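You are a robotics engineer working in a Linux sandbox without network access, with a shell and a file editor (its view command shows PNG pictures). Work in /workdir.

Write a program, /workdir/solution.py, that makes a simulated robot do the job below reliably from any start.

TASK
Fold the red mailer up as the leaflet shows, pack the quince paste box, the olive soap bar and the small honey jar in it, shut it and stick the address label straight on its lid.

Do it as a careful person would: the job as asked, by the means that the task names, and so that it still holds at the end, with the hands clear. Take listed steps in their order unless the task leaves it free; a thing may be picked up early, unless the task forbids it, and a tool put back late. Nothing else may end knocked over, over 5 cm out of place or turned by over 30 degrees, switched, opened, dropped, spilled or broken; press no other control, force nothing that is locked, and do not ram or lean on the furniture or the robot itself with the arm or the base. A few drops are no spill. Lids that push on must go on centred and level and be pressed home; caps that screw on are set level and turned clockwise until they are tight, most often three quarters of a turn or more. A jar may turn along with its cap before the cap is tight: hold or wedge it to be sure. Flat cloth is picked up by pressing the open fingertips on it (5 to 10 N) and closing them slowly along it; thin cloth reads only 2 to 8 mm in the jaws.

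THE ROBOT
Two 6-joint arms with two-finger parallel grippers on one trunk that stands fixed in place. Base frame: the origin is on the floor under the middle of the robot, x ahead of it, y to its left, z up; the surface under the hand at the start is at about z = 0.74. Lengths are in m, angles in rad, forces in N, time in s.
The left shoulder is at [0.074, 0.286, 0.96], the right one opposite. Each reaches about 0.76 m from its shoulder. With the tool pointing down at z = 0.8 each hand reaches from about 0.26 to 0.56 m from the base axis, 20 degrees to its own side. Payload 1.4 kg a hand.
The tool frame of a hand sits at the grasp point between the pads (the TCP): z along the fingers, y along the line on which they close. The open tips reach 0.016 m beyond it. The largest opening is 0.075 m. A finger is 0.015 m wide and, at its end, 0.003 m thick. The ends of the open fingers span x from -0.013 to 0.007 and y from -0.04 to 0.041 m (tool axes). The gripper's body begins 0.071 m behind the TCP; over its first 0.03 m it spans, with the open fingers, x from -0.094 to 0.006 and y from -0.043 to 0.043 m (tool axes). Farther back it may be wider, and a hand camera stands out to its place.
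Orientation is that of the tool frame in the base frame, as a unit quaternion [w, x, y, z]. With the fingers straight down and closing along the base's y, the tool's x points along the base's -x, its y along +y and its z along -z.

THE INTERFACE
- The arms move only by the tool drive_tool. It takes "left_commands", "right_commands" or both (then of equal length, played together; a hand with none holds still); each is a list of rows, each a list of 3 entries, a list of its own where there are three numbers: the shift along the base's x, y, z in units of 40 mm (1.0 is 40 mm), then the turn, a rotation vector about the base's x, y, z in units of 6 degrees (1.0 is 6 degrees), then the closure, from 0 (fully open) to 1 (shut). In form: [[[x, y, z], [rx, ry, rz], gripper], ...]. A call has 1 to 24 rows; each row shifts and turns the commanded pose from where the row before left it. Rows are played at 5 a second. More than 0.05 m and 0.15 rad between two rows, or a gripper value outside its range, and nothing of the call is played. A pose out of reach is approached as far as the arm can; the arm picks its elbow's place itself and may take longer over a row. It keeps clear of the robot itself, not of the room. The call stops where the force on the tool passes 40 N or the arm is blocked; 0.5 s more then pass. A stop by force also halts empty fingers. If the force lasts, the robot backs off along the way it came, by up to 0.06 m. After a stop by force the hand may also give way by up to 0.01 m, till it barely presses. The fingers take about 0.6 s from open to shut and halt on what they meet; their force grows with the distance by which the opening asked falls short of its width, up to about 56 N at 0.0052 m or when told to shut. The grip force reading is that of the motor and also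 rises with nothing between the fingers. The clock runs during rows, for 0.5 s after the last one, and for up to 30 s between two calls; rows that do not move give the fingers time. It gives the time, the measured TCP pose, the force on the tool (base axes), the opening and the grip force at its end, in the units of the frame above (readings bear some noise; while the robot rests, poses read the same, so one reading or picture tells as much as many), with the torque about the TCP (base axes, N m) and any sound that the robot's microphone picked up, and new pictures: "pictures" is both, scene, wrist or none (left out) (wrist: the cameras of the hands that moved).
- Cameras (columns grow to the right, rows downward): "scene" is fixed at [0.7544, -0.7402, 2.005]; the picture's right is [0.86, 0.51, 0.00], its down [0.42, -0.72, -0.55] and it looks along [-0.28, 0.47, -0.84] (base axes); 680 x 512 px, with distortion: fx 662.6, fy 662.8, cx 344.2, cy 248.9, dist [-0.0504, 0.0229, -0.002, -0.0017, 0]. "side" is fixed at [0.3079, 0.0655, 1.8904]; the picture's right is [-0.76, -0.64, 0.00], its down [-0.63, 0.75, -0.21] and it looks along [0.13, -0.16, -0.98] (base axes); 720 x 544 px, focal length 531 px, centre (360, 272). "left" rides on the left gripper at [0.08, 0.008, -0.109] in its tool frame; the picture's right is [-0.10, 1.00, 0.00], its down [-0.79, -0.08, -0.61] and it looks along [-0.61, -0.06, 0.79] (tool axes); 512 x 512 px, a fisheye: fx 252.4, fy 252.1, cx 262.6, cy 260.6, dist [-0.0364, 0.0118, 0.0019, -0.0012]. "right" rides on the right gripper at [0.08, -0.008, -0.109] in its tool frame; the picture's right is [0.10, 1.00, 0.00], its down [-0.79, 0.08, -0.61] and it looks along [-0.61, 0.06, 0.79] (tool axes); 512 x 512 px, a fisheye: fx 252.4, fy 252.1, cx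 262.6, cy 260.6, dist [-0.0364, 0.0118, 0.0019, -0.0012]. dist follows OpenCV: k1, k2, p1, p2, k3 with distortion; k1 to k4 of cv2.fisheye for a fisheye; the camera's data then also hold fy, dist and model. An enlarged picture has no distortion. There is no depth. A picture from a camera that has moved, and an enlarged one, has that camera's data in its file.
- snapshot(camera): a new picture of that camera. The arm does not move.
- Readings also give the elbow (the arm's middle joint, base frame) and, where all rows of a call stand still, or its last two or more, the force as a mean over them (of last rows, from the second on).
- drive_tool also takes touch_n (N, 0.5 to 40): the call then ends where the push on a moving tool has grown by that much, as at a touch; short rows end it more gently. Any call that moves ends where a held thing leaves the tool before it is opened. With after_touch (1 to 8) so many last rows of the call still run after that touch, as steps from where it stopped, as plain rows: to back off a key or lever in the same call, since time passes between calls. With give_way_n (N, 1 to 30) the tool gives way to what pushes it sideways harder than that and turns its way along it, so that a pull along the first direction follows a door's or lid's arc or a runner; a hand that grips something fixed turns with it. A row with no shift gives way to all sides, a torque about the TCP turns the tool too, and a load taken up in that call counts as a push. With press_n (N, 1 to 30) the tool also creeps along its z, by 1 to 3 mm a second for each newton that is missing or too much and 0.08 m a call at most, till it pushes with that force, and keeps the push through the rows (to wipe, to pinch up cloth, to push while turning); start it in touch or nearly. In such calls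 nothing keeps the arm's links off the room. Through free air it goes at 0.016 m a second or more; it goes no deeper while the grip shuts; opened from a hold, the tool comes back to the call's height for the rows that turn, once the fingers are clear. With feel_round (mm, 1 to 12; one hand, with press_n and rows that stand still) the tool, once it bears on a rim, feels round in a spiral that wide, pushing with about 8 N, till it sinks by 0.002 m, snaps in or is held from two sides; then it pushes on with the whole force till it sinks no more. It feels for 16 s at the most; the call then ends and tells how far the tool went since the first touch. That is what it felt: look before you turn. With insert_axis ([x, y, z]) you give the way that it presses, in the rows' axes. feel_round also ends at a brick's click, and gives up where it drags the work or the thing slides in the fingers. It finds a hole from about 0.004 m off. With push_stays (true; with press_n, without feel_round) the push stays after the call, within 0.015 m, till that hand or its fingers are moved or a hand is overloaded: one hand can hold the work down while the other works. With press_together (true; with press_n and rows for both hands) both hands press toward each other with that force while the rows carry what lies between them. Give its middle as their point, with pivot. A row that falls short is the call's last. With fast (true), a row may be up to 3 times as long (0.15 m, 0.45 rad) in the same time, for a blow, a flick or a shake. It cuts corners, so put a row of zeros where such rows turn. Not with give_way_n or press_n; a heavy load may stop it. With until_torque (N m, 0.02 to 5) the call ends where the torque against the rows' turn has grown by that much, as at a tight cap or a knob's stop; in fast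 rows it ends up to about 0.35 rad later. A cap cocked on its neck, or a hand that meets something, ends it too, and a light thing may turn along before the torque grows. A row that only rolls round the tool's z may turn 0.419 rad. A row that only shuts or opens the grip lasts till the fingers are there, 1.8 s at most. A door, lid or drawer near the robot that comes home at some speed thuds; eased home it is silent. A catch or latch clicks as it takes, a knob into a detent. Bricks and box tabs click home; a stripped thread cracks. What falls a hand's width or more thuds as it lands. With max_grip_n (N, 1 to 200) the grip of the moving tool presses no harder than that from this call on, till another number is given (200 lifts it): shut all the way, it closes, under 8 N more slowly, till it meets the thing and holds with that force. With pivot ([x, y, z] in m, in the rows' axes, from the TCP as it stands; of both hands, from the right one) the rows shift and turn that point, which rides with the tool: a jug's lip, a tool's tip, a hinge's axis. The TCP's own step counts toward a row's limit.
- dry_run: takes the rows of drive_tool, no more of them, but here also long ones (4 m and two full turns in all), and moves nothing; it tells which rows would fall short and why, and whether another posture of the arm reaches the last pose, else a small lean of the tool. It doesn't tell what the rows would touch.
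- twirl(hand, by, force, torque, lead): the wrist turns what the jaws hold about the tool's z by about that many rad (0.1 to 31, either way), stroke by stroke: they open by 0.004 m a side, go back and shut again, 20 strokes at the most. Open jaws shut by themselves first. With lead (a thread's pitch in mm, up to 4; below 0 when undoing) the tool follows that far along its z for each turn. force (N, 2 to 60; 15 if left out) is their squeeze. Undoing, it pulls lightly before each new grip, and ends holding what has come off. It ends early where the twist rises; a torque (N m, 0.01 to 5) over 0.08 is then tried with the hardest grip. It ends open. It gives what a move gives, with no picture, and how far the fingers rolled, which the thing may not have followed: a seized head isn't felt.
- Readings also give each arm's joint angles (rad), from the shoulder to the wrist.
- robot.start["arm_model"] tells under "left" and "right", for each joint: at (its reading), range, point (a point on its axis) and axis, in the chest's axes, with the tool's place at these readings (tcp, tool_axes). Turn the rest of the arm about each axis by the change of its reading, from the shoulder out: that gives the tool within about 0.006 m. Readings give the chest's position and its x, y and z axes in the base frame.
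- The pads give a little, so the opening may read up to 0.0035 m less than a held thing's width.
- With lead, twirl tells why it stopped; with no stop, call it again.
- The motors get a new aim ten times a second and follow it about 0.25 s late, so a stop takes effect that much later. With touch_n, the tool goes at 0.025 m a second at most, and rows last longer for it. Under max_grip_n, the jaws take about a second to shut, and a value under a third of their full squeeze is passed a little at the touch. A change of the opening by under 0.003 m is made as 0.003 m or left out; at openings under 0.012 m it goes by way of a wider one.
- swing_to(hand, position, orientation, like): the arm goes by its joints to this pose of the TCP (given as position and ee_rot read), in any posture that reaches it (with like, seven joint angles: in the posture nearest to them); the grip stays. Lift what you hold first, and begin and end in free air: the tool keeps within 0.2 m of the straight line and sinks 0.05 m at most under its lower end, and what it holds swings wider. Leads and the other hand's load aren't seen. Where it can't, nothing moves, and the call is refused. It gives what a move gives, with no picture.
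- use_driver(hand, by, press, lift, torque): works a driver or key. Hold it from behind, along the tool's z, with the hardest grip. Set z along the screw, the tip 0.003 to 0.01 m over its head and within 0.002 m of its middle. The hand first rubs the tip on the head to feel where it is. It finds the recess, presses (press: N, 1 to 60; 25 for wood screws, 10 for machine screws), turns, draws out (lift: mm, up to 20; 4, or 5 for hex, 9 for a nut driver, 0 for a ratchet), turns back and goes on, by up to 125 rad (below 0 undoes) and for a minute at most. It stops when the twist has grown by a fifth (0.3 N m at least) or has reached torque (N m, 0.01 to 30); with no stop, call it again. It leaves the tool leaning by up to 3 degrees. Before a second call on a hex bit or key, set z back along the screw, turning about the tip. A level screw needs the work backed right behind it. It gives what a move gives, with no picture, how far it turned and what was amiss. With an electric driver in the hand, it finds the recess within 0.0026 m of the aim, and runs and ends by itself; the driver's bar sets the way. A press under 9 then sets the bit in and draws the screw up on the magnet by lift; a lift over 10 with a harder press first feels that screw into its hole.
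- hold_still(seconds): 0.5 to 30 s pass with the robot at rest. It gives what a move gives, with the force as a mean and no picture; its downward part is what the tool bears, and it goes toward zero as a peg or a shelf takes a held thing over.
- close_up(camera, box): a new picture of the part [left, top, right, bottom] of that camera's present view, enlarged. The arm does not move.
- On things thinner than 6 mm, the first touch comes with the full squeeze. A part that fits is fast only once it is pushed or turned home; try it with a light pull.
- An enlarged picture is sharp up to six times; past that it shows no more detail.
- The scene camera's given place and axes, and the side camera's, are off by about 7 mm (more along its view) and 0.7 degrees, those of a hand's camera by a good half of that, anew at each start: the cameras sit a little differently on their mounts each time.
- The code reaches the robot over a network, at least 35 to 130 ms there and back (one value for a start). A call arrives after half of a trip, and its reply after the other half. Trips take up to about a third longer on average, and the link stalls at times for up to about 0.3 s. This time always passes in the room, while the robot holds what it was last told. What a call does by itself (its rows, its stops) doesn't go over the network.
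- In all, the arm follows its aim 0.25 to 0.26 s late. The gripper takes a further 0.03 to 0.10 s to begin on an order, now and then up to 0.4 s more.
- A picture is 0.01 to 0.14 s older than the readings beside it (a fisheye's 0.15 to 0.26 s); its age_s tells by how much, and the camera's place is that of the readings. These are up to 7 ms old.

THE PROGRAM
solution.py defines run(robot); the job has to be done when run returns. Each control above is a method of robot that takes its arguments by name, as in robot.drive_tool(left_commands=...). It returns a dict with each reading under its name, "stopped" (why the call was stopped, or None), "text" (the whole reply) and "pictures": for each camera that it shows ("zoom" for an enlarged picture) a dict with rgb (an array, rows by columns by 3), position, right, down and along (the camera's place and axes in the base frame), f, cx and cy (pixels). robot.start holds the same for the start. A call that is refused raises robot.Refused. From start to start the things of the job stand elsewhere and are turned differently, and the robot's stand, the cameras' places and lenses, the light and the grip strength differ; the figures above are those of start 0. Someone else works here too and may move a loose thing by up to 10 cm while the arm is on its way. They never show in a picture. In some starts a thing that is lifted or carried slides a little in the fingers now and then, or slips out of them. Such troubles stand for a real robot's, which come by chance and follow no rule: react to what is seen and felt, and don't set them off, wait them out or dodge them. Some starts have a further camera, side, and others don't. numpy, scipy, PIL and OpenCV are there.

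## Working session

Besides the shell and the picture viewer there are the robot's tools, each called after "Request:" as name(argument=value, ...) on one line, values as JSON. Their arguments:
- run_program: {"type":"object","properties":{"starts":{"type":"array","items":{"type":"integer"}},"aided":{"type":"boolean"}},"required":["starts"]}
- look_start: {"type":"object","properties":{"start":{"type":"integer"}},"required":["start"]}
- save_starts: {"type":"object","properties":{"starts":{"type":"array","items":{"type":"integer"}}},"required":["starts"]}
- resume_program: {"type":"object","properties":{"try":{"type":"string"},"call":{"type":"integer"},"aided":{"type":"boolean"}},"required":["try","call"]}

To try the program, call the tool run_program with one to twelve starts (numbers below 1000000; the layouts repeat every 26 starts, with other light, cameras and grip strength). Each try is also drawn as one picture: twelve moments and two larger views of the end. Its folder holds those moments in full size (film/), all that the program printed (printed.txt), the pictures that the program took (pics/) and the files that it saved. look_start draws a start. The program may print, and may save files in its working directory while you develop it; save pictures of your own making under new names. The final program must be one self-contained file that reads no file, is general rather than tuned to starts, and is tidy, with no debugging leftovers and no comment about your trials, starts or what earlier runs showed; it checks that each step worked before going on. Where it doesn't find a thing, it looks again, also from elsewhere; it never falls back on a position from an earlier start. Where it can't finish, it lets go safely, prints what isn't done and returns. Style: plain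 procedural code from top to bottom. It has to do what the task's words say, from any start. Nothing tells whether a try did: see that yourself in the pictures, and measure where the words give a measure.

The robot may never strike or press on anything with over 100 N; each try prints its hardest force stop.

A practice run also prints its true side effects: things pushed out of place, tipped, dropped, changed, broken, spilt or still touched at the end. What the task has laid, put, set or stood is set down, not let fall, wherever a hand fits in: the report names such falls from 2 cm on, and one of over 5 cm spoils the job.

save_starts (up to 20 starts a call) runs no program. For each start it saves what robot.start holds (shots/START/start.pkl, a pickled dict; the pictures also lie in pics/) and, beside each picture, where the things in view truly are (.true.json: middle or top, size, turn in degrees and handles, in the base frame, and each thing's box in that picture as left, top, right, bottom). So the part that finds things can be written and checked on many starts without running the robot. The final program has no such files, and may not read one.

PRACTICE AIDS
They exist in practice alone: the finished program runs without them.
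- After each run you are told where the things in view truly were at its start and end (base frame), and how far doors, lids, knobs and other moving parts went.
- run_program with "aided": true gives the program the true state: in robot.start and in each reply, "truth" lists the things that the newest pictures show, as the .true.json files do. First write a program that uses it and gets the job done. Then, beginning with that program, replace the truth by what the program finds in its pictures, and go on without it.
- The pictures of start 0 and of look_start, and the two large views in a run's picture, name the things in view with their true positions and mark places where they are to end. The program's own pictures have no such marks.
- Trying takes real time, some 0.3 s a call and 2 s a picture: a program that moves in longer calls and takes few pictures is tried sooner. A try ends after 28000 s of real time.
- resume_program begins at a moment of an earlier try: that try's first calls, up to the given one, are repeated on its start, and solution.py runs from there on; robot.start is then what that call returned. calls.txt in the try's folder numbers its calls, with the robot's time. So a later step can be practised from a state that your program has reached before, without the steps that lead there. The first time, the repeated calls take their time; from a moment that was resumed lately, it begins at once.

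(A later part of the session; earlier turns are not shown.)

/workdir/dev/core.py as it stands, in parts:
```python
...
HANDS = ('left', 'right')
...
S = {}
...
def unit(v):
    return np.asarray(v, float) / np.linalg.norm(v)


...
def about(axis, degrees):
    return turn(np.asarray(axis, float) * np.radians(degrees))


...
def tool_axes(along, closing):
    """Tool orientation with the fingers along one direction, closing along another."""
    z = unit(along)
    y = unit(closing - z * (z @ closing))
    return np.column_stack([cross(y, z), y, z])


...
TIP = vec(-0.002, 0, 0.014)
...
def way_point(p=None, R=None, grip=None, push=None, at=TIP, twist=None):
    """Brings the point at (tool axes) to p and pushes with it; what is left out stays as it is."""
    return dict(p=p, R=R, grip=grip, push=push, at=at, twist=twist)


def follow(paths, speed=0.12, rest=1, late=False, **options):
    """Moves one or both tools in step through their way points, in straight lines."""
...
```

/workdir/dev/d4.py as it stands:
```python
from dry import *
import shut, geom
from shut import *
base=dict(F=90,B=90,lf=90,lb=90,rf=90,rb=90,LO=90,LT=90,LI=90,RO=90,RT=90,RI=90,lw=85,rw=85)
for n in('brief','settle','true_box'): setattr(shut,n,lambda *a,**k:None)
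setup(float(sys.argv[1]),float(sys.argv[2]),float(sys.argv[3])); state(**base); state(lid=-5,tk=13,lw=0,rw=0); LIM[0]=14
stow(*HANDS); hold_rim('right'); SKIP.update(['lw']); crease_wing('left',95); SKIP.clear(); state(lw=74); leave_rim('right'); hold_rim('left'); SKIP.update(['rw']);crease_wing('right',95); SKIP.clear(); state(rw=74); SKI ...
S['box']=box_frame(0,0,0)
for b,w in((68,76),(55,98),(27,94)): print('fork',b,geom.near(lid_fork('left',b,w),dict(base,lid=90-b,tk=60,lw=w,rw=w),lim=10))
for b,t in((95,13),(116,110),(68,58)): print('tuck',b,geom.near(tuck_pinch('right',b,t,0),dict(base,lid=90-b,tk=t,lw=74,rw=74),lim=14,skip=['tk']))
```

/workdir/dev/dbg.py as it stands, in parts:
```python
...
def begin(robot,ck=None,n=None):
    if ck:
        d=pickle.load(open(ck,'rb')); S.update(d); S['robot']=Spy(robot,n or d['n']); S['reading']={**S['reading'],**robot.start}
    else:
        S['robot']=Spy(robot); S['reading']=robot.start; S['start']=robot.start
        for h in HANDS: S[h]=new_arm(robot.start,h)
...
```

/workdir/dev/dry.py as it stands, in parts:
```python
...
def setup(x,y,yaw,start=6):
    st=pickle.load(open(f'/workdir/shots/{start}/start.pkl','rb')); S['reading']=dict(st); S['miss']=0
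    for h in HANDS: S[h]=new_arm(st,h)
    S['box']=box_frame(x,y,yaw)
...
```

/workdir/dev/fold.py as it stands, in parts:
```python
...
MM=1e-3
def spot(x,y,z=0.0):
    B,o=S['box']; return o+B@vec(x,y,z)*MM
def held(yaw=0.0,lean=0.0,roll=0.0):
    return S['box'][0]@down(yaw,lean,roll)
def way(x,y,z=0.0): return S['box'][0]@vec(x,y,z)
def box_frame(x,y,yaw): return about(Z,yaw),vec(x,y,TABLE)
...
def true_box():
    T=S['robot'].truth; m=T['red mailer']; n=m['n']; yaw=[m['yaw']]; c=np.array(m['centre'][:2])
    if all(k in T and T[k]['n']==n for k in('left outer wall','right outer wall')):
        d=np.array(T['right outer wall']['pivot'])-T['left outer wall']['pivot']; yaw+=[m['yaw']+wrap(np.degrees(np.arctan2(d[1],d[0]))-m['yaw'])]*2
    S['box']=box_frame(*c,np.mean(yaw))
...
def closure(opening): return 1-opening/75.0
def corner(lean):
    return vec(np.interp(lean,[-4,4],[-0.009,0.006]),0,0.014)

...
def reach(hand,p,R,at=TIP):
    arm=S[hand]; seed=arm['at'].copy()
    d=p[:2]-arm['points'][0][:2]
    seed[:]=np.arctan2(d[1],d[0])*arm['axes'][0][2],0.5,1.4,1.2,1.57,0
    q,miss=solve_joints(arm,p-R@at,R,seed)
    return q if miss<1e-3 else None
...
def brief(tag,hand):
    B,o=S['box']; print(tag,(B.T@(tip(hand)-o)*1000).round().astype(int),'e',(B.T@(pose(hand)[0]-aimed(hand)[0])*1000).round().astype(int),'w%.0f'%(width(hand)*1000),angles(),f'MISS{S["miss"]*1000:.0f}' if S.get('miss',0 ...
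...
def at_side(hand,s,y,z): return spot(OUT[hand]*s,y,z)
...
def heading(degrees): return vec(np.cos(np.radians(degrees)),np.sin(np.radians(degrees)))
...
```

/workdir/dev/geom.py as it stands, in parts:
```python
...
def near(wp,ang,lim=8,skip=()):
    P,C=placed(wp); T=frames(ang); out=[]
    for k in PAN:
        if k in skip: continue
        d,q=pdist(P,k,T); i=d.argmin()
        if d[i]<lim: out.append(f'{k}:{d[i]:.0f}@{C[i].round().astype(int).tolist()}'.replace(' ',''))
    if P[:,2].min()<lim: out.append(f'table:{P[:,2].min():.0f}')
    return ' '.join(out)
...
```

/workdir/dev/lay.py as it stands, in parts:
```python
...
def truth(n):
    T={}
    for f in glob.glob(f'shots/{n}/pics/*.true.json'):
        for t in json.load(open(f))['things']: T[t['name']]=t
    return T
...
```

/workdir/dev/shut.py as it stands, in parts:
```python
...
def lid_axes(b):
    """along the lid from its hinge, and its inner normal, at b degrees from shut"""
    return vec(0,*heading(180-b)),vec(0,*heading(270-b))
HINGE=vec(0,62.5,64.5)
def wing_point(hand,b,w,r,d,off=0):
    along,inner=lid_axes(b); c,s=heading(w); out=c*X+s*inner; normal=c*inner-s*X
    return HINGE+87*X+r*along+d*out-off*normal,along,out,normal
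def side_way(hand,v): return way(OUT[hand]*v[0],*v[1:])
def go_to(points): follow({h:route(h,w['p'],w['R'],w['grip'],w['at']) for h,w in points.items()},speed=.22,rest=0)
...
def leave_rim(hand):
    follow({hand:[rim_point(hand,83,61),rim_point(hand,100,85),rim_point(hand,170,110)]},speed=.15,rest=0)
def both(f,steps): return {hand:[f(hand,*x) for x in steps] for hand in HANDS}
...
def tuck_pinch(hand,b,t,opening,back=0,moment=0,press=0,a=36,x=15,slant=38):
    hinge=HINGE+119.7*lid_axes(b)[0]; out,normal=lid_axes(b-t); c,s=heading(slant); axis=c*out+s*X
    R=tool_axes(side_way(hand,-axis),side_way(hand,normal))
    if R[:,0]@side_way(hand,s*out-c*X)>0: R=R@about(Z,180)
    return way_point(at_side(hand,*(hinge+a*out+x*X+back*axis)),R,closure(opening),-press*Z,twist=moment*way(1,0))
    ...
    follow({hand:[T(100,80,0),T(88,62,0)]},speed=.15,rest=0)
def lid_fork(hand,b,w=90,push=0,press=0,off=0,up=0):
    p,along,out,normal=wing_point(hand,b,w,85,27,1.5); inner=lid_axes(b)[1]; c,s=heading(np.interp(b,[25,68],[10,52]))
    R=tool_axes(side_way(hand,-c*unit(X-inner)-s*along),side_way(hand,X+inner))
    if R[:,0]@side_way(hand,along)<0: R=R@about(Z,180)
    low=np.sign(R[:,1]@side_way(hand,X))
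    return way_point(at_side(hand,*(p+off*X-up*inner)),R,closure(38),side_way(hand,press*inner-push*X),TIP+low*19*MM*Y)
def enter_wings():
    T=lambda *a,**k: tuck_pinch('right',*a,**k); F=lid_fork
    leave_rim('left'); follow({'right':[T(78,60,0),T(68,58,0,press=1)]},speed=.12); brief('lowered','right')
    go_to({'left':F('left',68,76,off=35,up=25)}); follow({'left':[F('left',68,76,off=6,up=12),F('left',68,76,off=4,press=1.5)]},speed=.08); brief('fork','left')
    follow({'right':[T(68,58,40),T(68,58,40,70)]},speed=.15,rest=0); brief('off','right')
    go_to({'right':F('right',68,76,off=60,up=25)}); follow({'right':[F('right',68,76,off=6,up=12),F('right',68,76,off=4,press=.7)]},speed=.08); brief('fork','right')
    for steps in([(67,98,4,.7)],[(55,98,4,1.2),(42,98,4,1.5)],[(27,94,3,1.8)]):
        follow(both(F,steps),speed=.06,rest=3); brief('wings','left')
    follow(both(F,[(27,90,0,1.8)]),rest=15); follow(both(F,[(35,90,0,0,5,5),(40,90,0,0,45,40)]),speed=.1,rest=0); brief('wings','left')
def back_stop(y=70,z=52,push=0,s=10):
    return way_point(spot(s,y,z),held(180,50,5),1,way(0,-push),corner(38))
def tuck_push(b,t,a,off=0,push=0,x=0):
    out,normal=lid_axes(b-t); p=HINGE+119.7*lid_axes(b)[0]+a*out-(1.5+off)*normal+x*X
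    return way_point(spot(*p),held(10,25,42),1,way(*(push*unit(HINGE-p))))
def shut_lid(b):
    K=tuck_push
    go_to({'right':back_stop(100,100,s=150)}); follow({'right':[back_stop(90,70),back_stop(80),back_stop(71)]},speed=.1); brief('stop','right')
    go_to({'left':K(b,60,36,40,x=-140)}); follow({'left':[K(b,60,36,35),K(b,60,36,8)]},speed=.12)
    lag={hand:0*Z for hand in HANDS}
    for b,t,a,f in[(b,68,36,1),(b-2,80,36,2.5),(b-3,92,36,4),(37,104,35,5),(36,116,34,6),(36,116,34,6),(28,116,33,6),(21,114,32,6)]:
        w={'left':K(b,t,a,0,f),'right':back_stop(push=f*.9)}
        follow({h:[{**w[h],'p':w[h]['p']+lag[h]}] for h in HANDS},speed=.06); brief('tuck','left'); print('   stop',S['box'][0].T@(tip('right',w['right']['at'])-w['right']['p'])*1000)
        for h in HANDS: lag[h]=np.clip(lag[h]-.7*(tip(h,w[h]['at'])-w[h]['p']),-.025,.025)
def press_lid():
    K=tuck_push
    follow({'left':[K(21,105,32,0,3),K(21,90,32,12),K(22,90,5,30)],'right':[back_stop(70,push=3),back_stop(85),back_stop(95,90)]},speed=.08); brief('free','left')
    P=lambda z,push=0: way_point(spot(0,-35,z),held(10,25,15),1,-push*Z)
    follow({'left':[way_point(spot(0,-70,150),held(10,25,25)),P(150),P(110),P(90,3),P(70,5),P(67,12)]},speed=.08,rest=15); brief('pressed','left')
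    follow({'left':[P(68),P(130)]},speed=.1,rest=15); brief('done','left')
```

```bash
cd /workdir/dev; python - <<'E'
s=open('shut.py').read()
i=s.index("def enter_wings"); j=s.index("def back_stop")
s=s[:i]+'''def lower_lid():
    T=lambda *a,**k: tuck_pinch('right',*a,**k)
    leave_rim('left'); follow({'right':[T(78,60,0,press=2),T(66,58,0,press=4)]},speed=.12,rest=12); brief('lowered','right')
    follow({'right':[T(77,60,0),T(78,60,40),T(78,60,40,70)]},speed=.15,rest=0); brief('off','right')
def enter_wings(b):
    F=lid_fork
    go_to({h:F(h,b,74,off=50,up=15) for h in HANDS}); follow(both(F,[(b,74,0,0,8,8),(b,74,0,.3,2)]),speed=.08); brief('fork','left')
    for steps in([(b,96,2.5,.5)],[(a,96,2.5,1.5) for a in np.linspace(b,45,4)[1:]],[(35,96,2.5,2),(24,94,2.5,2.5)]):
        follow(both(F,steps),speed=.06,rest=3); brief('wings','left')
    follow(both(F,[(24,90,0,2.5)]),rest=25); brief('wings','left'); follow(both(F,[(35,90,0,0,5,5),(40,90,0,0,45,40)]),speed=.1,rest=0); brief('wings','left')
'''+s[j:]
s=s.replace("np.interp(b,[25,68],[10,52])","np.interp(b,[25,80],[10,62])")
s=s.replace("[(b,68,36,1),(b-2,80,36,2.5),(b-3,92,36,4),(37,104,35,5),(36,116,34,6),(36,116,34,6),(28,116,33,6),(21,114,32,6)]","[(min(b,(b+36)/2),66,32,1),(35,72,32,1.5),(34,82,32,2.5),(34,93,32,4),(34,104,31,5),(33,116,30,6),(33,116,30,6),(26,116,30,6),(20,114,30,6)]")
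s=s.replace("K(b,60,36,","K(b,60,32,")
open('shut.py','w').write(s)
s=open('d4.py').read()
s=s.replace("enter_wings();","lower_lid(); enter_wings(84);").replace("((68,76),","((82,74),")
open('d4.py','w').write(s)
E
python d4.py .405 .02 -92 | grep -v ' n[0-9]* $' | grep -v "^shut_lid\|stop\|rim"
cd ..; cat > solution.py <<'E'
import sys
sys.path.insert(0,'/workdir/dev')
from shut import *
def beta(): return 90-S['robot'].truth['lid']['now']
@main
def run(robot):
    begin(robot,'/workdir/runs/069_start6/ck_m.pkl'); true_box(); S['quiet']=1
    lower_lid(); true_box(); enter_wings(beta()); true_box(); ck('n'); shut_lid(beta()); ck('o'); press_lid()
E
```

```text
Traceback (most recent call last):
  File "/workdir/dev/d4.py", line 7, in <module>
    stow(*HANDS); hold_rim('right'); SKIP.update(['lw']); crease_wing('left',95); SKIP.clear(); state(lw=74); leave_rim('right'); hold_rim('left'); SKIP.update(['rw']);crease_wing('right',95); SKIP.clear(); state(rw=74); SKIP.update(['tk','lid','lw','rw']); crease_tuck('right',95); lower_lid(); enter_wings(84); SKIP.clear(); state(lid=50,tk=60,lw=88,rw=88); shut_lid(40)
                                                                                                                                                                                                                                                                                                        ~~~~~~~~~~~^^^^
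  File "/workdir/dev/shut.py", line 69, in enter_wings
    go_to({h:F(h,b,74,off=50,up=15) for h in HANDS}); follow(both(F,[(b,74,0,0,8,8),(b,74,0,.3,2)]),speed=.08); brief('fork','left')
    ~~~~~^^^^^^^^^^^^^^^^^^^^^^^^^^^^^^^^^^^^^^^^^^^
  File "/workdir/dev/shut.py", line 28, in go_to
    def go_to(points): follow({h:route(h,w['p'],w['R'],w['grip'],w['at']) for h,w in points.items()},speed=.22,rest=0)
                                 ~~~~~^^^^^^^^^^^^^^^^^^^^^^^^^^^^^^^^^^^
  File "/workdir/dev/fold.py", line 66, in route
    if q is None: q=solve_joints(arm,p-R@at,R)[0]; raise Trouble(f'unreachable {hand} {p*1000}')
                                                   ^^^^^^^^^^^^^^^^^^^^^^^^^^^^^^^^^^^^^^^^^^^^^
core.Trouble: unreachable left [453.2 164.3 887.9]
```

```bash
cd /workdir/dev; cat > d7.py <<'E'
from dry import *
import shut, geom
from shut import *
base=dict(F=90,B=90,lf=90,lb=90,rf=90,rb=90,LO=90,LT=90,LI=90,RO=90,RT=90,RI=90,lw=0,rw=0,tk=60)
def fk(hand,b,lam,rho,off=0,up=0,w=80,op=38):
    p,along,out,normal=wing_point(hand,b,w,85,op*np.sin(np.radians(rho)),1.5); inner=lid_axes(b)[1]; c,s=heading(lam); u,v=heading(rho)
    R=tool_axes(side_way(hand,-c*(v*X-u*inner)-s*along),side_way(hand,u*X+v*inner))
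    if R[:,0]@side_way(hand,along)<0: R=R@about(Z,180)
    low=np.sign(R[:,1]@side_way(hand,X))
    return way_point(at_side(hand,*(p+off*X-up*inner)),R,closure(op),0*Z,TIP+low*op/2*MM*Y)
def show(hand,f,ang,skip):
    S['box']=C; P=f(); q=reach(hand,P['p'],P['R'],P['at'])
    if q is None: s='--'
    else:
        m=np.minimum(q-S[hand]['low'],S[hand]['high']-q); s=f'j{m.argmin()+1}={np.degrees(m.min()):.0f}'
    S['box']=box_frame(0,0,0); n=geom.near(f(),ang,lim=8,skip=skip)
    return s+''.join(' '+x.split('@')[0] for x in n.split())
setup(.395,.02,-92); C=S['box']
for hand in HANDS:
  for lam,rho in((45,45),(55,45),(65,45),(72,45),(45,58),(55,58),(65,58)):
    print(hand,lam,rho,' | '.join(show(hand,lambda:fk(hand,b,lam,rho,off,up),{**base,'lid':90-b,'lw':80,'rw':80},['lid',hand[0]+'w']) for b,off,up in((88,0,0),(88,40,6),(82,0,0),(82,40,6),(76,0,0),(76,40,6))))
E
python d7.py
```

```text
left 45 45 -- | -- | -- | -- | j4=4 | --
left 55 45 -- | -- | j4=2 | -- | j4=15 | j4=12
left 65 45 -- tk:6 | -- | j4=12 tk:6 | j4=10 | j4=23 tk:6 | j4=21
left 72 45 j4=5 tk:3 | j4=4 | j4=17 tk:3 | j4=16 | j4=28 tk:3 | j4=27
left 45 58 -- | -- | j4=10 | j4=4 | j4=21 | j4=15
left 55 58 j4=6 | j4=2 | j4=17 | j4=13 | j4=28 | j4=24
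left 65 58 j4=11 tk:5 | j4=9 | j4=23 tk:5 | j4=20 | j4=33 tk:5 | j4=31
right 45 45 -- | -- | -- | -- | j4=12 | j4=9
right 55 45 -- | -- | j4=9 | j4=7 | j4=20 | j4=18
right 65 45 j4=3 tk:6 | j4=2 | j4=16 tk:6 | j4=15 | j4=27 tk:6 | j4=26
right 72 45 j4=8 tk:3 | j4=8 | j4=20 tk:3 | j4=19 | j4=30 tk:3 | j4=30
right 45 58 j4=9 | j4=4 | j4=20 | j4=15 | j4=31 | j4=26
right 55 58 j4=14 | j4=11 | j4=25 | j4=21 | j4=35 | j4=32
right 65 58 j4=17 tk:5 | j4=15 | j4=27 tk:5 | j4=26 | j4=38 tk:5 | j4=36
```

```bash
cd /workdir/dev; python - <<'E'
s=open('shut.py').read()
i=s.index("def lid_fork"); j=s.index("def lower_lid")
s=s[:i]+'''def lid_fork(hand,b,w=90,push=0,press=0,off=0,up=0):
    c,s=heading(np.interp(b,[25,80],[10,60])); u,v=heading(np.interp(b,[40,80],[44,55]))
    p,along,out,normal=wing_point(hand,b,w,85,39*v,1.5); inner=lid_axes(b)[1]
    R=tool_axes(side_way(hand,-c*(v*X-u*inner)-s*along),side_way(hand,u*X+v*inner))
    if R[:,0]@side_way(hand,along)<0: R=R@about(Z,180)
    low=np.sign(R[:,1]@side_way(hand,X))
    return way_point(at_side(hand,*(p+off*X-up*inner)),R,closure(40),side_way(hand,press*inner-push*X),TIP+low*20*MM*Y)
'''+s[j:]
s=s.replace("F(h,b,74,off=50,up=15)","F(h,b,74,off=45,up=8)")
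open('shut.py','w').write(s)
E
python d4.py .395 .02 -92 | grep -v ' n[0-9]* $' | grep -v "^shut_lid\|stop\|rim"
```

```text
enter_wings:72 l n6 LT=6#5@-7,21,14 LI=7#5@-7,21,14 LO=9#5@-9,24,8
enter_wings:72 r n6 RT=6#5@-7,-21,14 RI=7#5@-7,-21,14 RO=9#5@-9,-24,8
enter_wings:73 l n1 lf=14#0@-3,21,14 LO=9#0@-9,24,8 LT=6#0@-7,21,14 LI=7#0@-7,21,14
enter_wings:73 r n1 rf=14#0@-3,-21,14 RO=9#0@-9,-24,8 RT=6#0@-7,-21,14 RI=7#0@-7,-21,14
fork 82 lid:-1@[6,-20,12] tk:9@[6,-20,-20] lw:-1@[5,22,8]
fork 55 lid:-1@[2,-20,14] lw:-1@[6,20,11]
fork 27 lid:-1@[5,-20,14] lw:-1@[6,20,14] LT:9@[-9,23,14]
tuck 95 
tuck 116 
tuck 68 
```

Request:
resume_program(try="069_start6", call=305, aided=true)

```text
start 6: the program ran to its end; ended at 711 s after 30 calls; force stops 0; side effects: none; picture: runs/070_start6/film.png
truly, at the start (base frame, m): red mailer middle [0.38, -0.051, 0.741], turned -84.0 degrees; quince paste box middle [0.555, 0.309, 0.749], turned 170.0 degrees; red mailer inside top [0.384, -0.051, 0.743], turned -84.0 degrees; olive soap bar middle [0.338, 0.341, 0.749], turned 68.0 degrees; small honey jar middle [0.404, -0.472, 0.759], turned -104.0 degrees; address label middle [0.532, -0.446, 0.815], turned -114.0 degrees; red mailer left front ear middle [0.276, 0.062, 0.741], turned to -0.0 degrees (shut 90.0, open 0.0); red mailer right inner wall middle [0.4, -0.249, 0.741], turned to 0.0 degrees (shut 90.0, open 0.0); red mailer right wall top middle [0.397, -0.215, 0.741], turned to 0.0 degrees (shut 90.0, open 0.0); red mailer right outer wall middle [0.393, -0.18, 0.741], turned to 0.0 degrees (shut 90.0, open 0.0); red mailer right front ear middle [0.301, -0.182, 0.741], turned to -0.0 degrees (shut 90.0, open 0.0); red mailer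 left outer wall middle [0.367, 0.078, 0.741], turned to 0.0 degrees (shut 90.0, open 0.0); red mailer left wall top middle [0.363, 0.113, 0.741], turned to 0.0 degrees (shut 90.0, open 0.0); red mailer left inner wall middle [0.36, 0.147, 0.741], turned to 0.0 degrees (shut 90.0, open 0.0); red mailer front wall middle [0.288, -0.06, 0.741], turned to 0.0 degrees (shut 90.0, open 0.0); red mailer right back ear middle [0.484, -0.163, 0.741], turned to 0.0 degrees (shut 90.0, open 0.0)
truly, at the end (base frame, m): red mailer middle [0.385, 0.02, 0.741], turned -98.0 degrees; quince paste box middle [0.392, 0.064, 0.752], turned 173.0 degrees; red mailer inside top [0.389, 0.019, 0.743], turned -98.0 degrees; olive soap bar middle [0.361, -0.006, 0.752], turned -97.0 degrees; small honey jar middle [0.41, -0.03, 0.762], turned -88.0 degrees; address label middle [0.532, -0.446, 0.815], turned -114.0 degrees; red mailer lid middle [0.424, 0.014, 0.86], turned to 23.8 degrees (shut 90.0, open 0.0); red mailer tuck flap middle [0.374, 0.021, 0.921], turned to 54.8 degrees (shut 90.0, open 0.0); red mailer back wall middle [0.447, 0.011, 0.773], turned to 89.0 degrees (shut 90.0, open 0.0); red mailer right lid wing middle [0.391, -0.076, 0.852], turned to 71.7 degrees (shut 90.0, open 0.0); red mailer front wall middle [0.324, 0.028, 0.773], turned to 89.1 degrees (shut 90.0, open 0.0); red mailer left lid wing middle [0.416, 0.11, 0.852], turned to 72.5 degrees (shut 90.0, open 0.0); red mailer right back ear middle [0.407, -0.079, 0.772], turned to 89.5 degrees (shut 90.0, open 0.0); red mailer right wall top middle [0.372, -0.075, 0.804], turned to 92.7 degrees (shut 90.0, open 0.0); red mailer left wall top middle [0.398, 0.114, 0.804], turned to 94.6 degrees (shut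 90.0, open 0.0); red mailer right inner wall middle [0.373, -0.071, 0.773], turned to 86.6 degrees (shut 90.0, open 0.0)
truly, parts that move: red mailer left front ear turns from 90 (shut) to 0 (open) degrees: -0 at the start, -0 to -0 on the way, -0 at the end; red mailer right inner wall turns from 90 (shut) to 0 (open) degrees: 0 at the start, 0 to 86.6 on the way, 86.6 at the end; red mailer right wall top turns from 90 (shut) to 0 (open) degrees: 0 at the start, 0 to 92.9 on the way, 92.7 at the end; red mailer right outer wall turns from 90 (shut) to 0 (open) degrees: 0 at the start, 0 to 90.3 on the way, 89.6 at the end; red mailer right front ear turns from 90 (shut) to 0 (open) degrees: -0 at the start, -0 to 89.8 on the way, 89.5 at the end; red mailer left outer wall turns from 90 (shut) to 0 (open) degrees: 0 at the start, 0 to 89.8 on the way, 89.6 at the end; red mailer left wall top turns from 90 (shut) to 0 (open) degrees: 0 at the start, 0 to 94.9 on the way, 94.6 at the end; red mailer left inner wall turns from 90 (shut) to 0 (open) degrees: 0 at the start, 0 to 88 on the way, 84.8 at the end
lowered [ 17 -20 176] e [ 2  1 -3] w2 lid=20 lw=71 rw=73 tk=62 box[394, 19, 741] y-94 t0 
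off [ 56 -48 215] e [-2  1  5] w40 lid=7 lw=71 rw=73 tk=60 box[394, 19, 741] y-94 t0 
fork [-90  35 141] e [-2 -2 -6] w40 lid=10 lw=79 rw=80 tk=60 box[394, 20, 741] y-94 t0 
wings [-70  33 143] e [ 3 -3 -4] w40 lid=9 lw=111 rw=113 tk=60 box[390, 20, 741] y-94 t0 
wings [-67 -13 118] e [ 4 -5  3] w40 lid=36 lw=106 rw=111 tk=60 box[374, 20, 741] y-94 t0 
wings [-69 -28  87] e [ 3 -7  0] w40 lid=62 lw=102 rw=104 tk=60 box[374, 20, 741] y-94 t0 
wings [-72 -28  85] e [ 2 -7 -2] w40 lid=63 lw=96 rw=101 tk=60 box[374, 20, 741] y-94 t0 
wings [-119   18  140] e [0 3 1] w40 lid=38 lw=87 rw=87 tk=60 box[375, 20, 741] y-94 t0 
== ck n call 317 t=669.2 real=60
stop [ 5 70 51] e [ 0 -2 -7] w0 lid=38 lw=87 rw=87 box[375, 20, 741] y-94 t0 
tuck [  0 -55 136] e [ 0 -1 -1] w0 lid=46 lw=88 rw=88 tk=75 box[375, 20, 741] y-94 t0 
   stop [ 0.7 -3.2 -6.7]
tuck [ -1 -62 115] e [-1 -1  0] w0 lid=55 lw=88 rw=88 tk=81 box[375, 20, 741] y-94 t0 
   stop [ 0.1 -3.2 -4.1]
tuck [ -1 -60 109] e [-2 -1 -1] w0 lid=57 lw=88 rw=88 tk=89 box[376, 20, 741] y-94 t0 
   stop [-0.4 -3.2 -1.7]
tuck [ -4 -55 101] e [-5 -1 -4] w0 lid=55 lw=88 rw=88 tk=100 box[378, 20, 741] y-96 t0 
   stop [-0.1 -3.4 -0.1]
tuck [  0 -44 106] e [-4  3  0] w0 lid=43 lw=88 rw=88 tk=113 box[378, 20, 741] y-97 t0 
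   stop [ 1.2 -4.6  0.2]
tuck [ -1 -37 104] e [-5  8  3] w0 lid=29 lw=83 rw=83 tk=69 box[370, 22, 741] y-98 t0 
   stop [  0.7 -12.    1.2]
tuck [ -2 -38 103] e [-6 11  4] w0 lid=28 lw=82 rw=83 tk=63 box[367, 22, 741] y-97 t0 
   stop [ -1.4 -14.2  -0.7]
tuck [  0 -43  91] e [-6 12  7] w0 lid=28 lw=82 rw=83 tk=63 box[367, 22, 741] y-97 t0 
   stop [ -0.6 -12.5  -0.9]
tuck [  2 -47  79] e [-4 14 10] w0 lid=28 lw=82 rw=83 tk=63 box[367, 22, 741] y-97 t0 
   stop [ -0.2 -13.7  -0.7]
== ck o call 331 t=695.9 real=94
free [  0 -80 118] e [0 0 1] w0 lid=28 lw=82 rw=83 tk=63 box[362, 22, 741] y-98 t0 
pressed [ -8 -49  51] e [ -8 -13 -15] w0 lid=24 rw=72 tk=96 box[380, 22, 741] y-98 t0 
done [  0 -36 132] e [ 0 -1  2] w0 lid=24 lw=72 rw=72 tk=55 box[385, 20, 741] y-98 t0 
== ck z call 335 t=710.8 real=114
```

```bash
cd /workdir; python - <<'E'
import pickle,numpy as np
np.set_printoptions(precision=1,suppress=True,linewidth=200)
L=pickle.load(open('runs/070_start6/log.pkl','rb'))
for e in L:
    if 321<=e['n']<=329:
        r=e['r']; print(e['n'],r['time_s'],'L',np.array(r['left_position'])*1000,np.array(r['left_ft_force']),'R',np.array(r['right_position'])*1000,np.array(r['right_ft_force']),e['arms']['left']['push'])
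E
ls runs/070_start6/film; cat runs/070_start6/calls.txt | tail -16 | cut -c1-150
```

```text
321 683.5 L [322.6 164.5 961.4] [ 3.9 -1.1  2.7] R [447.6  -2.2 797.8] [ 8.4  2.2 -2.4] [0. 0. 0.]
322 685.9 L [315.5  18.5 926. ] [-1.3 -1.7  3.7] R [447.4  -2.  797.9] [ 7.3  1.9 -3.5] [0. 0. 0.]
323 687.3 L [304.9  16.1 902.4] [-0.4  1.   6.4] R [445.5  -2.4 797.6] [10.9  2.2 -3.4] [ 0.8 -0.1 -0.5]
324 688.5 L [296.9  16.3 881.4] [-1.4  0.9  6.1] R [445.5  -2.9 800. ] [ 1.1 -0.4 -4.6] [ 1.4 -0.1 -0.6]
325 689.5 L [300.5  16.9 874.9] [-4.4  0.1  7.5] R [445.7  -3.2 802.2] [ 0.9  1.6 -4.7] [ 2.3 -0.2 -0.9]
326 690.5 L [305.7  18.7 866.9] [-6.1  3.7  2.8] R [446.2  -4.2 803.6] [-2.1  0.1 -2. ] [ 3.8 -0.3 -1.3]
327 691.5 L [316.3  14.4 872.1] [-6.5  5.2  2. ] R [444.8  -6.  803.8] [-5.9 -1.2  1. ] [ 4.7 -0.3 -1.6]
328 692.5 L [323.6  15.1 870.1] [-2.4  1.4  3.2] R [437.8  -4.5 805. ] [-7.  -2.6  1.4] [ 5.7 -0.4 -1.9]
329 693.5 L [319.7  15.8 868. ] [1.6 0.8 3.7] R [436.5  -2.3 803.8] [-9.4 -3.5  1.6] [ 5.7 -0.4 -1.9]
00_563s.png
01_563s.png
02_593s.png
03_593s.png
04_625s.png
05_625s.png
06_659s.png
07_659s.png
08_694s.png
09_694s.png
10_711s.png
11_711s.png
320 682.1 s drive_tool
321 683.5 s drive_tool
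322 685.9 s drive_tool
323 687.3 s drive_tool
324 688.5 s drive_tool
325 689.5 s drive_tool
326 690.5 s drive_tool
327 691.5 s drive_tool
328 692.5 s drive_tool
329 693.5 s drive_tool
330 694.7 s drive_tool
331 695.9 s drive_tool
332 698.2 s drive_tool
333 703.7 s drive_tool
334 705.9 s drive_tool
335 710.8 s drive_tool
```

```bash
cd /workdir/dev
python - <<'E'
s=open('shut.py').read()
i=s.index("def tuck_push")
s=s[:i]+'''def tuck_push(b,t,a,opening,off=0,push=0,x=-8):
    out,normal=lid_axes(b-t); p=HINGE+119.7*lid_axes(b)[0]+a*out-(2+off)*normal+x*X
    return way_point(spot(*p),held(0,28,30),closure(opening),way(*(push*unit(HINGE+x*X-p))),corner(28)-opening/2*MM*Y)
def lid_push(b,opening,roll,press=0,up=0,x=-8):
    along,inner=lid_axes(b)
    return way_point(spot(*(HINGE+92*along-(1.5+up)*inner+x*X)),held(0,28,roll),closure(opening),way(*(press*inner)),corner(28)+opening/2*MM*Y)
def shut_lid(b):
    K=tuck_push
    go_to({'right':back_stop(100,100,s=150)}); follow({'right':[back_stop(90,70),back_stop(80),back_stop(71)]},speed=.1); brief('stop','right')
    go_to({'left':K(b,60,36,48,40,x=-140)}); follow({'left':[K(b,60,36,48,35),K(b,60,36,48,8)]},speed=.12)
    lag={hand:0*Z for hand in HANDS}
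    for steps in[[(b-3,68,37,48,0,1.5),(42,82,37,46,0,3),(40,96,36,42,0,5),(37,108,34,39,0,7)],[(35,116,32,36,0,8)],[(35,116,32,36,0,8)],[(27,116,32,36,0,8)],[(20,114,32,36,0,8)]]:
        w={'left':[K(*x) for x in steps],'right':[back_stop(push=x[-1]*.9) for x in steps]}
        follow({h:[{**v,'p':v['p']+lag[h]} for v in w[h]] for h in HANDS},speed=.08); brief('tuck','left'); w={h:w[h][-1] for h in HANDS}
        print('   errors',[S['box'][0].T@(tip(h,w[h]['at'])-w[h]['p'])*1000 for h in HANDS])
        for h in HANDS: lag[h]=np.clip(lag[h]-.7*(tip(h,w[h]['at'])-w[h]['p']),-.025,.025)
def press_lid():
    follow({'left':[lid_push(19,40,30,2),lid_push(17,70,20,2.5)],'right':[back_stop(72),back_stop(85)]},speed=.06); brief('free','left')
    follow({'left':[lid_push(10,70,10,4)],'right':[back_stop(95,90)]},speed=.06); brief('half','left')
    follow({'left':[lid_push(0,70,5,6),lid_push(0,70,5,14)]},speed=.06,rest=25); brief('pressed','left')
    follow({'left':[lid_push(0,70,5),lid_push(0,70,5,0,70)]},speed=.1,rest=15); brief('done','left')
    S['reading']=S['robot'].hold_still(seconds=20); brief('later','left')
'''
open('shut.py','w').write(s)
s=open('d4.py').read()
s=s.replace("shut_lid(40)","SKIP.update(['tk','lid']); shut_lid(52)")+"""
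for x in[(52,60,36,48),(42,82,37,46),(40,96,36,42),(37,108,34,39),(35,116,32,36),(20,114,32,36)]: print(x,geom.near(tuck_push(*x),dict(base,lid=90-x[0],tk=x[1]),lim=14))
for x in[(19,40,30),(17,70,20),(10,70,10),(0,70,5)]: print(x,geom.near(lid_push(*x),dict(base,lid=90-x[0],tk=100),lim=14))
"""
open('d4.py','w').write(s)
E
python d4.py .385 .02 -92 | grep -v ' n[0-9]* $' | grep -v "errors\|rim\|fork\|enter\|^tuck"
cd ..; cat > solution.py <<'E'
import sys
sys.path.insert(0,'/workdir/dev')
from shut import *
def beta(): return 90-S['robot'].truth['lid']['now']
@main
def run(robot):
    begin(robot,'/workdir/runs/070_start6/ck_n.pkl'); true_box(); S['quiet']=1
    shut_lid(beta()); ck('o'); press_lid()
E
```

```text
shut_lid:84 r n11 B=2#10@3,6,-3
shut_lid:89 r n6 B=1#1@4,6,-1
shut_lid:89 r n1 B=1#0@4,6,-1
shut_lid:89 r n1 B=1#0@4,6,-1
shut_lid:89 r n1 B=1#0@4,6,-1
shut_lid:89 l n1 F=11#0@4,-20,14
shut_lid:89 r n1 B=1#0@4,6,-1
(52, 60, 36, 48) tk:-1@[6,-27,14]
(42, 82, 37, 46) lid:6@[6,23,14] tk:-0@[6,-23,14]
(40, 96, 36, 42) lid:3@[6,21,14] tk:-0@[6,-21,14]
(37, 108, 34, 39) lid:2@[6,20,14] tk:-0@[6,-20,14]
(35, 116, 32, 36) lid:2@[6,18,14] tk:-1@[6,-18,14]
(20, 114, 32, 36) F:11@[6,-21,14] lid:-1@[1,18,13] tk:-0@[6,-18,14]
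(19, 40, 30) F:10@[6,-23,14] lid:0@[6,20,14] tk:1@[6,-20,14]
(17, 70, 20) lid:0@[6,35,14]
(10, 70, 10) lid:0@[6,35,14]
(0, 70, 5) lid:-0@[6,35,14]
```

Request:
resume_program(try="070_start6", call=317, aided=true)

```text
start 6: the program crashed; ended at 669 s after 0 calls; force stops 0; side effects: none; picture: runs/071_start6/film.png
truly, at the start (base frame, m): red mailer middle [0.38, -0.051, 0.741], turned -84.0 degrees; quince paste box middle [0.555, 0.309, 0.749], turned 170.0 degrees; red mailer inside top [0.384, -0.051, 0.743], turned -84.0 degrees; olive soap bar middle [0.338, 0.341, 0.749], turned 68.0 degrees; small honey jar middle [0.404, -0.472, 0.759], turned -104.0 degrees; address label middle [0.532, -0.446, 0.815], turned -114.0 degrees; red mailer left front ear middle [0.276, 0.062, 0.741], turned to -0.0 degrees (shut 90.0, open 0.0); red mailer right inner wall middle [0.4, -0.249, 0.741], turned to 0.0 degrees (shut 90.0, open 0.0); red mailer right wall top middle [0.397, -0.215, 0.741], turned to 0.0 degrees (shut 90.0, open 0.0); red mailer right outer wall middle [0.393, -0.18, 0.741], turned to 0.0 degrees (shut 90.0, open 0.0); red mailer right front ear middle [0.301, -0.182, 0.741], turned to -0.0 degrees (shut 90.0, open 0.0); red mailer left outer wall middle [0.367, 0.078, 0.741], turned to 0.0 degrees (shut 90.0, open 0.0); red mailer left wall top middle [0.363, 0.113, 0.741], turned to 0.0 degrees (shut 90.0, open 0.0); red mailer left inner wall middle [0.36, 0.147, 0.741], turned to 0.0 degrees (shut 90.0, open 0.0); red mailer front wall middle [0.288, -0.06, 0.741], turned to 0.0 degrees (shut 90.0, open 0.0); red mailer right back ear middle [0.484, -0.163, 0.741], turned to 0.0 degrees (shut 90.0, open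 0.0)
truly, at the end (base frame, m): red mailer middle [0.375, 0.02, 0.741], turned -94.0 degrees; quince paste box middle [0.379, 0.063, 0.752], turned 177.0 degrees; olive soap bar middle [0.354, -0.008, 0.752], turned -93.0 degrees; small honey jar middle [0.403, -0.027, 0.762], turned -85.0 degrees; address label middle [0.532, -0.446, 0.815], turned -114.0 degrees; red mailer right lid wing middle [0.373, -0.068, 0.837], turned to 86.9 degrees (shut 90.0, open 0.0); red mailer left lid wing middle [0.384, 0.108, 0.837], turned to 86.8 degrees (shut 90.0, open 0.0); red mailer right wall top middle [0.369, -0.075, 0.804], turned to 92.8 degrees (shut 90.0, open 0.0); red mailer left wall top middle [0.381, 0.115, 0.804], turned to 94.6 degrees (shut 90.0, open 0.0); red mailer right outer wall middle [0.368, -0.078, 0.773], turned to 89.6 degrees (shut 90.0, open 0.0); red mailer left outer wall middle [0.381, 0.119, 0.773], turned to 89.6 degrees (shut 90.0, open 0.0); red mailer right inner wall middle [0.369, -0.071, 0.773], turned to 86.5 degrees (shut 90.0, open 0.0); red mailer left inner wall middle [0.381, 0.111, 0.773], turned to 84.7 degrees (shut 90.0, open 0.0); red mailer lid middle [0.397, 0.019, 0.851], turned to 37.9 degrees (shut 90.0, open 0.0); red mailer tuck flap middle [0.332, 0.023, 0.893], turned to 59.8 degrees (shut 90.0, open 0.0); red mailer back wall middle [0.436, 0.016, 0.773], turned to 91.2 degrees (shut 90.0, open 0.0)
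truly, parts that move: red mailer left front ear turns from 90 (shut) to 0 (open) degrees: -0 at the start, -0 to 89.5 on the way, 89.5 at the end; red mailer right inner wall turns from 90 (shut) to 0 (open) degrees: 0 at the start, 0 to 86.5 on the way, 86.5 at the end; red mailer right wall top turns from 90 (shut) to 0 (open) degrees: 0 at the start, 0 to 92.8 on the way, 92.8 at the end; red mailer right outer wall turns from 90 (shut) to 0 (open) degrees: 0 at the start, 0 to 89.6 on the way, 89.6 at the end; red mailer right front ear turns from 90 (shut) to 0 (open) degrees: -0 at the start, -0 to -0 on the way, -0 at the end; red mailer left outer wall turns from 90 (shut) to 0 (open) degrees: 0 at the start, 0 to 89.6 on the way, 89.6 at the end; red mailer left wall top turns from 90 (shut) to 0 (open) degrees: 0 at the start, 0 to 94.9 on the way, 94.6 at the end; red mailer left inner wall turns from 90 (shut) to 0 (open) degrees: 0 at the start, 0 to 85.1 on the way, 84.7 at the end
== ck z call 317 t=669.2 real=0
Traceback (most recent call last):
  File "/workdir/dev/dbg.py", line 48, in run
    try: f(robot)
         ~^^^^^^^
  File "solution.py", line 8, in run
    shut_lid(beta()); ck('o'); press_lid()
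             ~~~~^^
  File "solution.py", line 4, in beta
    def beta(): return 90-S['robot'].truth['lid']['now']
                          ~~~~~~~~~~~~~~~~^^^^^^^
KeyError: 'lid'
```

```bash
cd /workdir; sed -i "s/shut_lid(beta())/shut_lid(52)/" solution.py
```

```text
(no output)
```

Request:
resume_program(try="070_start6", call=317, aided=true)

```text
start 6: the program ran to its end; ended at 730 s after 16 calls; force stops 0; side effects: none; picture: runs/072_start6/film.png
truly, at the start (base frame, m): red mailer middle [0.38, -0.051, 0.741], turned -84.0 degrees; quince paste box middle [0.555, 0.309, 0.749], turned 170.0 degrees; red mailer inside top [0.384, -0.051, 0.743], turned -84.0 degrees; olive soap bar middle [0.338, 0.341, 0.749], turned 68.0 degrees; small honey jar middle [0.404, -0.472, 0.759], turned -104.0 degrees; address label middle [0.532, -0.446, 0.815], turned -114.0 degrees; red mailer left front ear middle [0.276, 0.062, 0.741], turned to -0.0 degrees (shut 90.0, open 0.0); red mailer right inner wall middle [0.4, -0.249, 0.741], turned to 0.0 degrees (shut 90.0, open 0.0); red mailer right wall top middle [0.397, -0.215, 0.741], turned to 0.0 degrees (shut 90.0, open 0.0); red mailer right outer wall middle [0.393, -0.18, 0.741], turned to 0.0 degrees (shut 90.0, open 0.0); red mailer right front ear middle [0.301, -0.182, 0.741], turned to -0.0 degrees (shut 90.0, open 0.0); red mailer left outer wall middle [0.367, 0.078, 0.741], turned to 0.0 degrees (shut 90.0, open 0.0); red mailer left wall top middle [0.363, 0.113, 0.741], turned to 0.0 degrees (shut 90.0, open 0.0); red mailer left inner wall middle [0.36, 0.147, 0.741], turned to 0.0 degrees (shut 90.0, open 0.0); red mailer front wall middle [0.288, -0.06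, 0.741], turned to 0.0 degrees (shut 90.0, open 0.0); red mailer right back ear middle [0.484, -0.163, 0.741], turned to 0.0 degrees (shut 90.0, open 0.0)
truly, at the end (base frame, m): red mailer middle [0.357, 0.021, 0.741], turned -97.0 degrees; quince paste box middle [0.365, 0.064, 0.752], turned 173.0 degrees; red mailer inside top [0.361, 0.021, 0.743], turned -97.0 degrees; olive soap bar middle [0.335, -0.007, 0.752], turned -96.0 degrees; address label middle [0.532, -0.446, 0.815], turned -114.0 degrees; red mailer tuck flap middle [0.292, 0.029, 0.849], turned to 65.2 degrees (shut 90.0, open 0.0); red mailer lid middle [0.366, 0.02, 0.835], turned to 58.3 degrees (shut 90.0, open 0.0); red mailer back wall middle [0.418, 0.014, 0.773], turned to 91.2 degrees (shut 90.0, open 0.0); red mailer left lid wing middle [0.364, 0.109, 0.815], turned to 88.3 degrees (shut 90.0, open 0.0); red mailer front wall middle [0.297, 0.028, 0.773], turned to 91.0 degrees (shut 90.0, open 0.0); red mailer right lid wing middle [0.343, -0.065, 0.815], turned to 88.3 degrees (shut 90.0, open 0.0); red mailer left wall top middle [0.369, 0.116, 0.804], turned to 94.6 degrees (shut 90.0, open 0.0); red mailer right back ear middle [0.379, -0.077, 0.771], turned to 89.6 degrees (shut 90.0, open 0.0); red mailer right wall top middle [0.346, -0.073, 0.804], turned to 92.8 degrees (shut 90.0, open 0.0); red mailer left outer wall middle [0.369, 0.119, 0.773], turned to 89.6 degrees (shut 90.0, open 0.0); red mailer right inner wall middle [0.347, -0.07, 0.773], turned to 86.6 degrees (shut 90.0, open 0.0)
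truly, parts that move: red mailer left front ear turns from 90 (shut) to 0 (open) degrees: -0 at the start, -0 to -0 on the way, -0 at the end; red mailer right inner wall turns from 90 (shut) to 0 (open) degrees: 0 at the start, 0 to 86.6 on the way, 86.6 at the end; red mailer right wall top turns from 90 (shut) to 0 (open) degrees: 0 at the start, 0 to 92.8 on the way, 92.8 at the end; red mailer right outer wall turns from 90 (shut) to 0 (open) degrees: 0 at the start, 0 to 89.6 on the way, 89.6 at the end; red mailer right front ear turns from 90 (shut) to 0 (open) degrees: -0 at the start, -0 to -0 on the way, -0 at the end; red mailer left outer wall turns from 90 (shut) to 0 (open) degrees: 0 at the start, 0 to 89.6 on the way, 89.6 at the end; red mailer left wall top turns from 90 (shut) to 0 (open) degrees: 0 at the start, 0 to 94.6 on the way, 94.6 at the end; red mailer left inner wall turns from 90 (shut) to 0 (open) degrees: 0 at the start, 0 to 0 on the way, 0 at the end
stop [ 5 70 52] e [ 0 -2 -6] w0 lid=38 lw=87 rw=87 tk=60 box[375, 20, 741] y-94 t0 
tuck [ -4 -24 121] e [-3  7  3] w39 lid=50 lw=88 rw=88 tk=123 box[374, 20, 741] y-94 t0 
   errors [array([-2.5,  7.5,  2.6]), array([ 0.5, -6.6, -6.3])]
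tuck [ -5 -20 119] e [-6 14  6] w36 lid=48 lw=88 rw=88 tk=137 box[369, 20, 741] y-98 t0 
   errors [array([-3.9,  9.7,  4.1]), array([  3.4, -14.4,  -5.2])]
tuck [ -4 -20 119] e [-7 19  9] w36 lid=46 lw=88 rw=88 tk=136 box[368, 21, 741] y-98 t0 
   errors [array([-2.6,  9. ,  3.6]), array([  1.6, -16.1,  -3.8])]
tuck [ -1 -22 111] e [-6 28 18] w36 lid=47 lw=88 rw=88 tk=138 box[367, 21, 741] y-98 t0 
   errors [array([ 0.4, 12.5,  9.9]), array([ -1.2, -15.6,  -3.1])]
tuck [  1 -23  99] e [-4 35 26] w36 lid=54 lw=88 rw=88 tk=141 box[367, 21, 741] y-98 t0 
   errors [array([ 2.7, 14.6, 11.2]), array([ -0.8, -15. ,  -1.6])]
== ck o call 327 t=693.7 real=27
free [  2 -56  85] e [3 3 1] w70 lid=66 lw=88 rw=88 tk=91 box[358, 21, 741] y-97 t0 
half [  1 -63  78] e [ 2  0 -2] w70 lid=78 lw=89 rw=89 tk=80 box[357, 21, 741] y-97 t0 
pressed [  1 -68  68] e [ 2 -3  2] w70 lid=87 lw=89 rw=89 tk=50 box[357, 21, 741] y-97 t0 
done [ -1 -65 139] e [0 0 2] w70 lid=58 lw=88 rw=88 tk=65 box[357, 21, 741] y-97 t0 
later [  1 -63 142] e [2 2 6] w70 lid=58 lw=88 rw=88 tk=65 box[357, 21, 741] y-97 t0 
== ck z call 333 t=730.3 real=64
```

```bash
cd /workdir/dev; python - <<'E'
s=open('shut.py').read()
i=s.index("    lag={hand:0*Z for hand in HANDS}")
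s=s[:i]+'''    lag=0*Z; B,o=S['box']; stop=back_stop()
    for x in[(b-4,66,37,48,0,.5),(43,78,37,46,0,1.5),(40,90,36,44,0,2.5),(38,101,35,41,0,3),(35,111,33,38,0,3.5),(33,114,32,36,0,3.5),(26,114,32,36,0,3.5),(20,113,32,36,0,3.5),(16,112,32,36,0,3.5)]:
        w=K(*x); follow({'left':[{**w,'p':w['p']+lag}],'right':[{**stop,'push':way(0,-x[-1])}]},speed=.06)
        e=tip('left',w['at'])-w['p']; lag=np.clip(lag-.7*e,-.02,.02); shift=(tip('right',stop['at'])-stop['p'])@B[:,1]
        S['box']=B,o+shift*B[:,1]; brief(f'tuck {B.T@e*1000} {shift*1000:.0f}','left')
def press_lid():
    follow({'left':[lid_push(16,40,20,2),lid_push(15,52,3,2.5)],'right':[back_stop(70),back_stop(85)]},speed=.06); brief('free','left')
    follow({'left':[lid_push(8,60,3,4)],'right':[back_stop(95,90)]},speed=.06); brief('half','left')
    follow({'left':[lid_push(0,70,3,6),lid_push(0,70,3,14)]},speed=.06,rest=25); brief('pressed','left')
    follow({'left':[lid_push(0,70,3),lid_push(0,70,3,0,70)]},speed=.1,rest=15); brief('done','left')
    S['reading']=S['robot'].hold_still(seconds=20); brief('later','left')
'''
open('shut.py','w').write(s)
E
```

```text
(no output)
```

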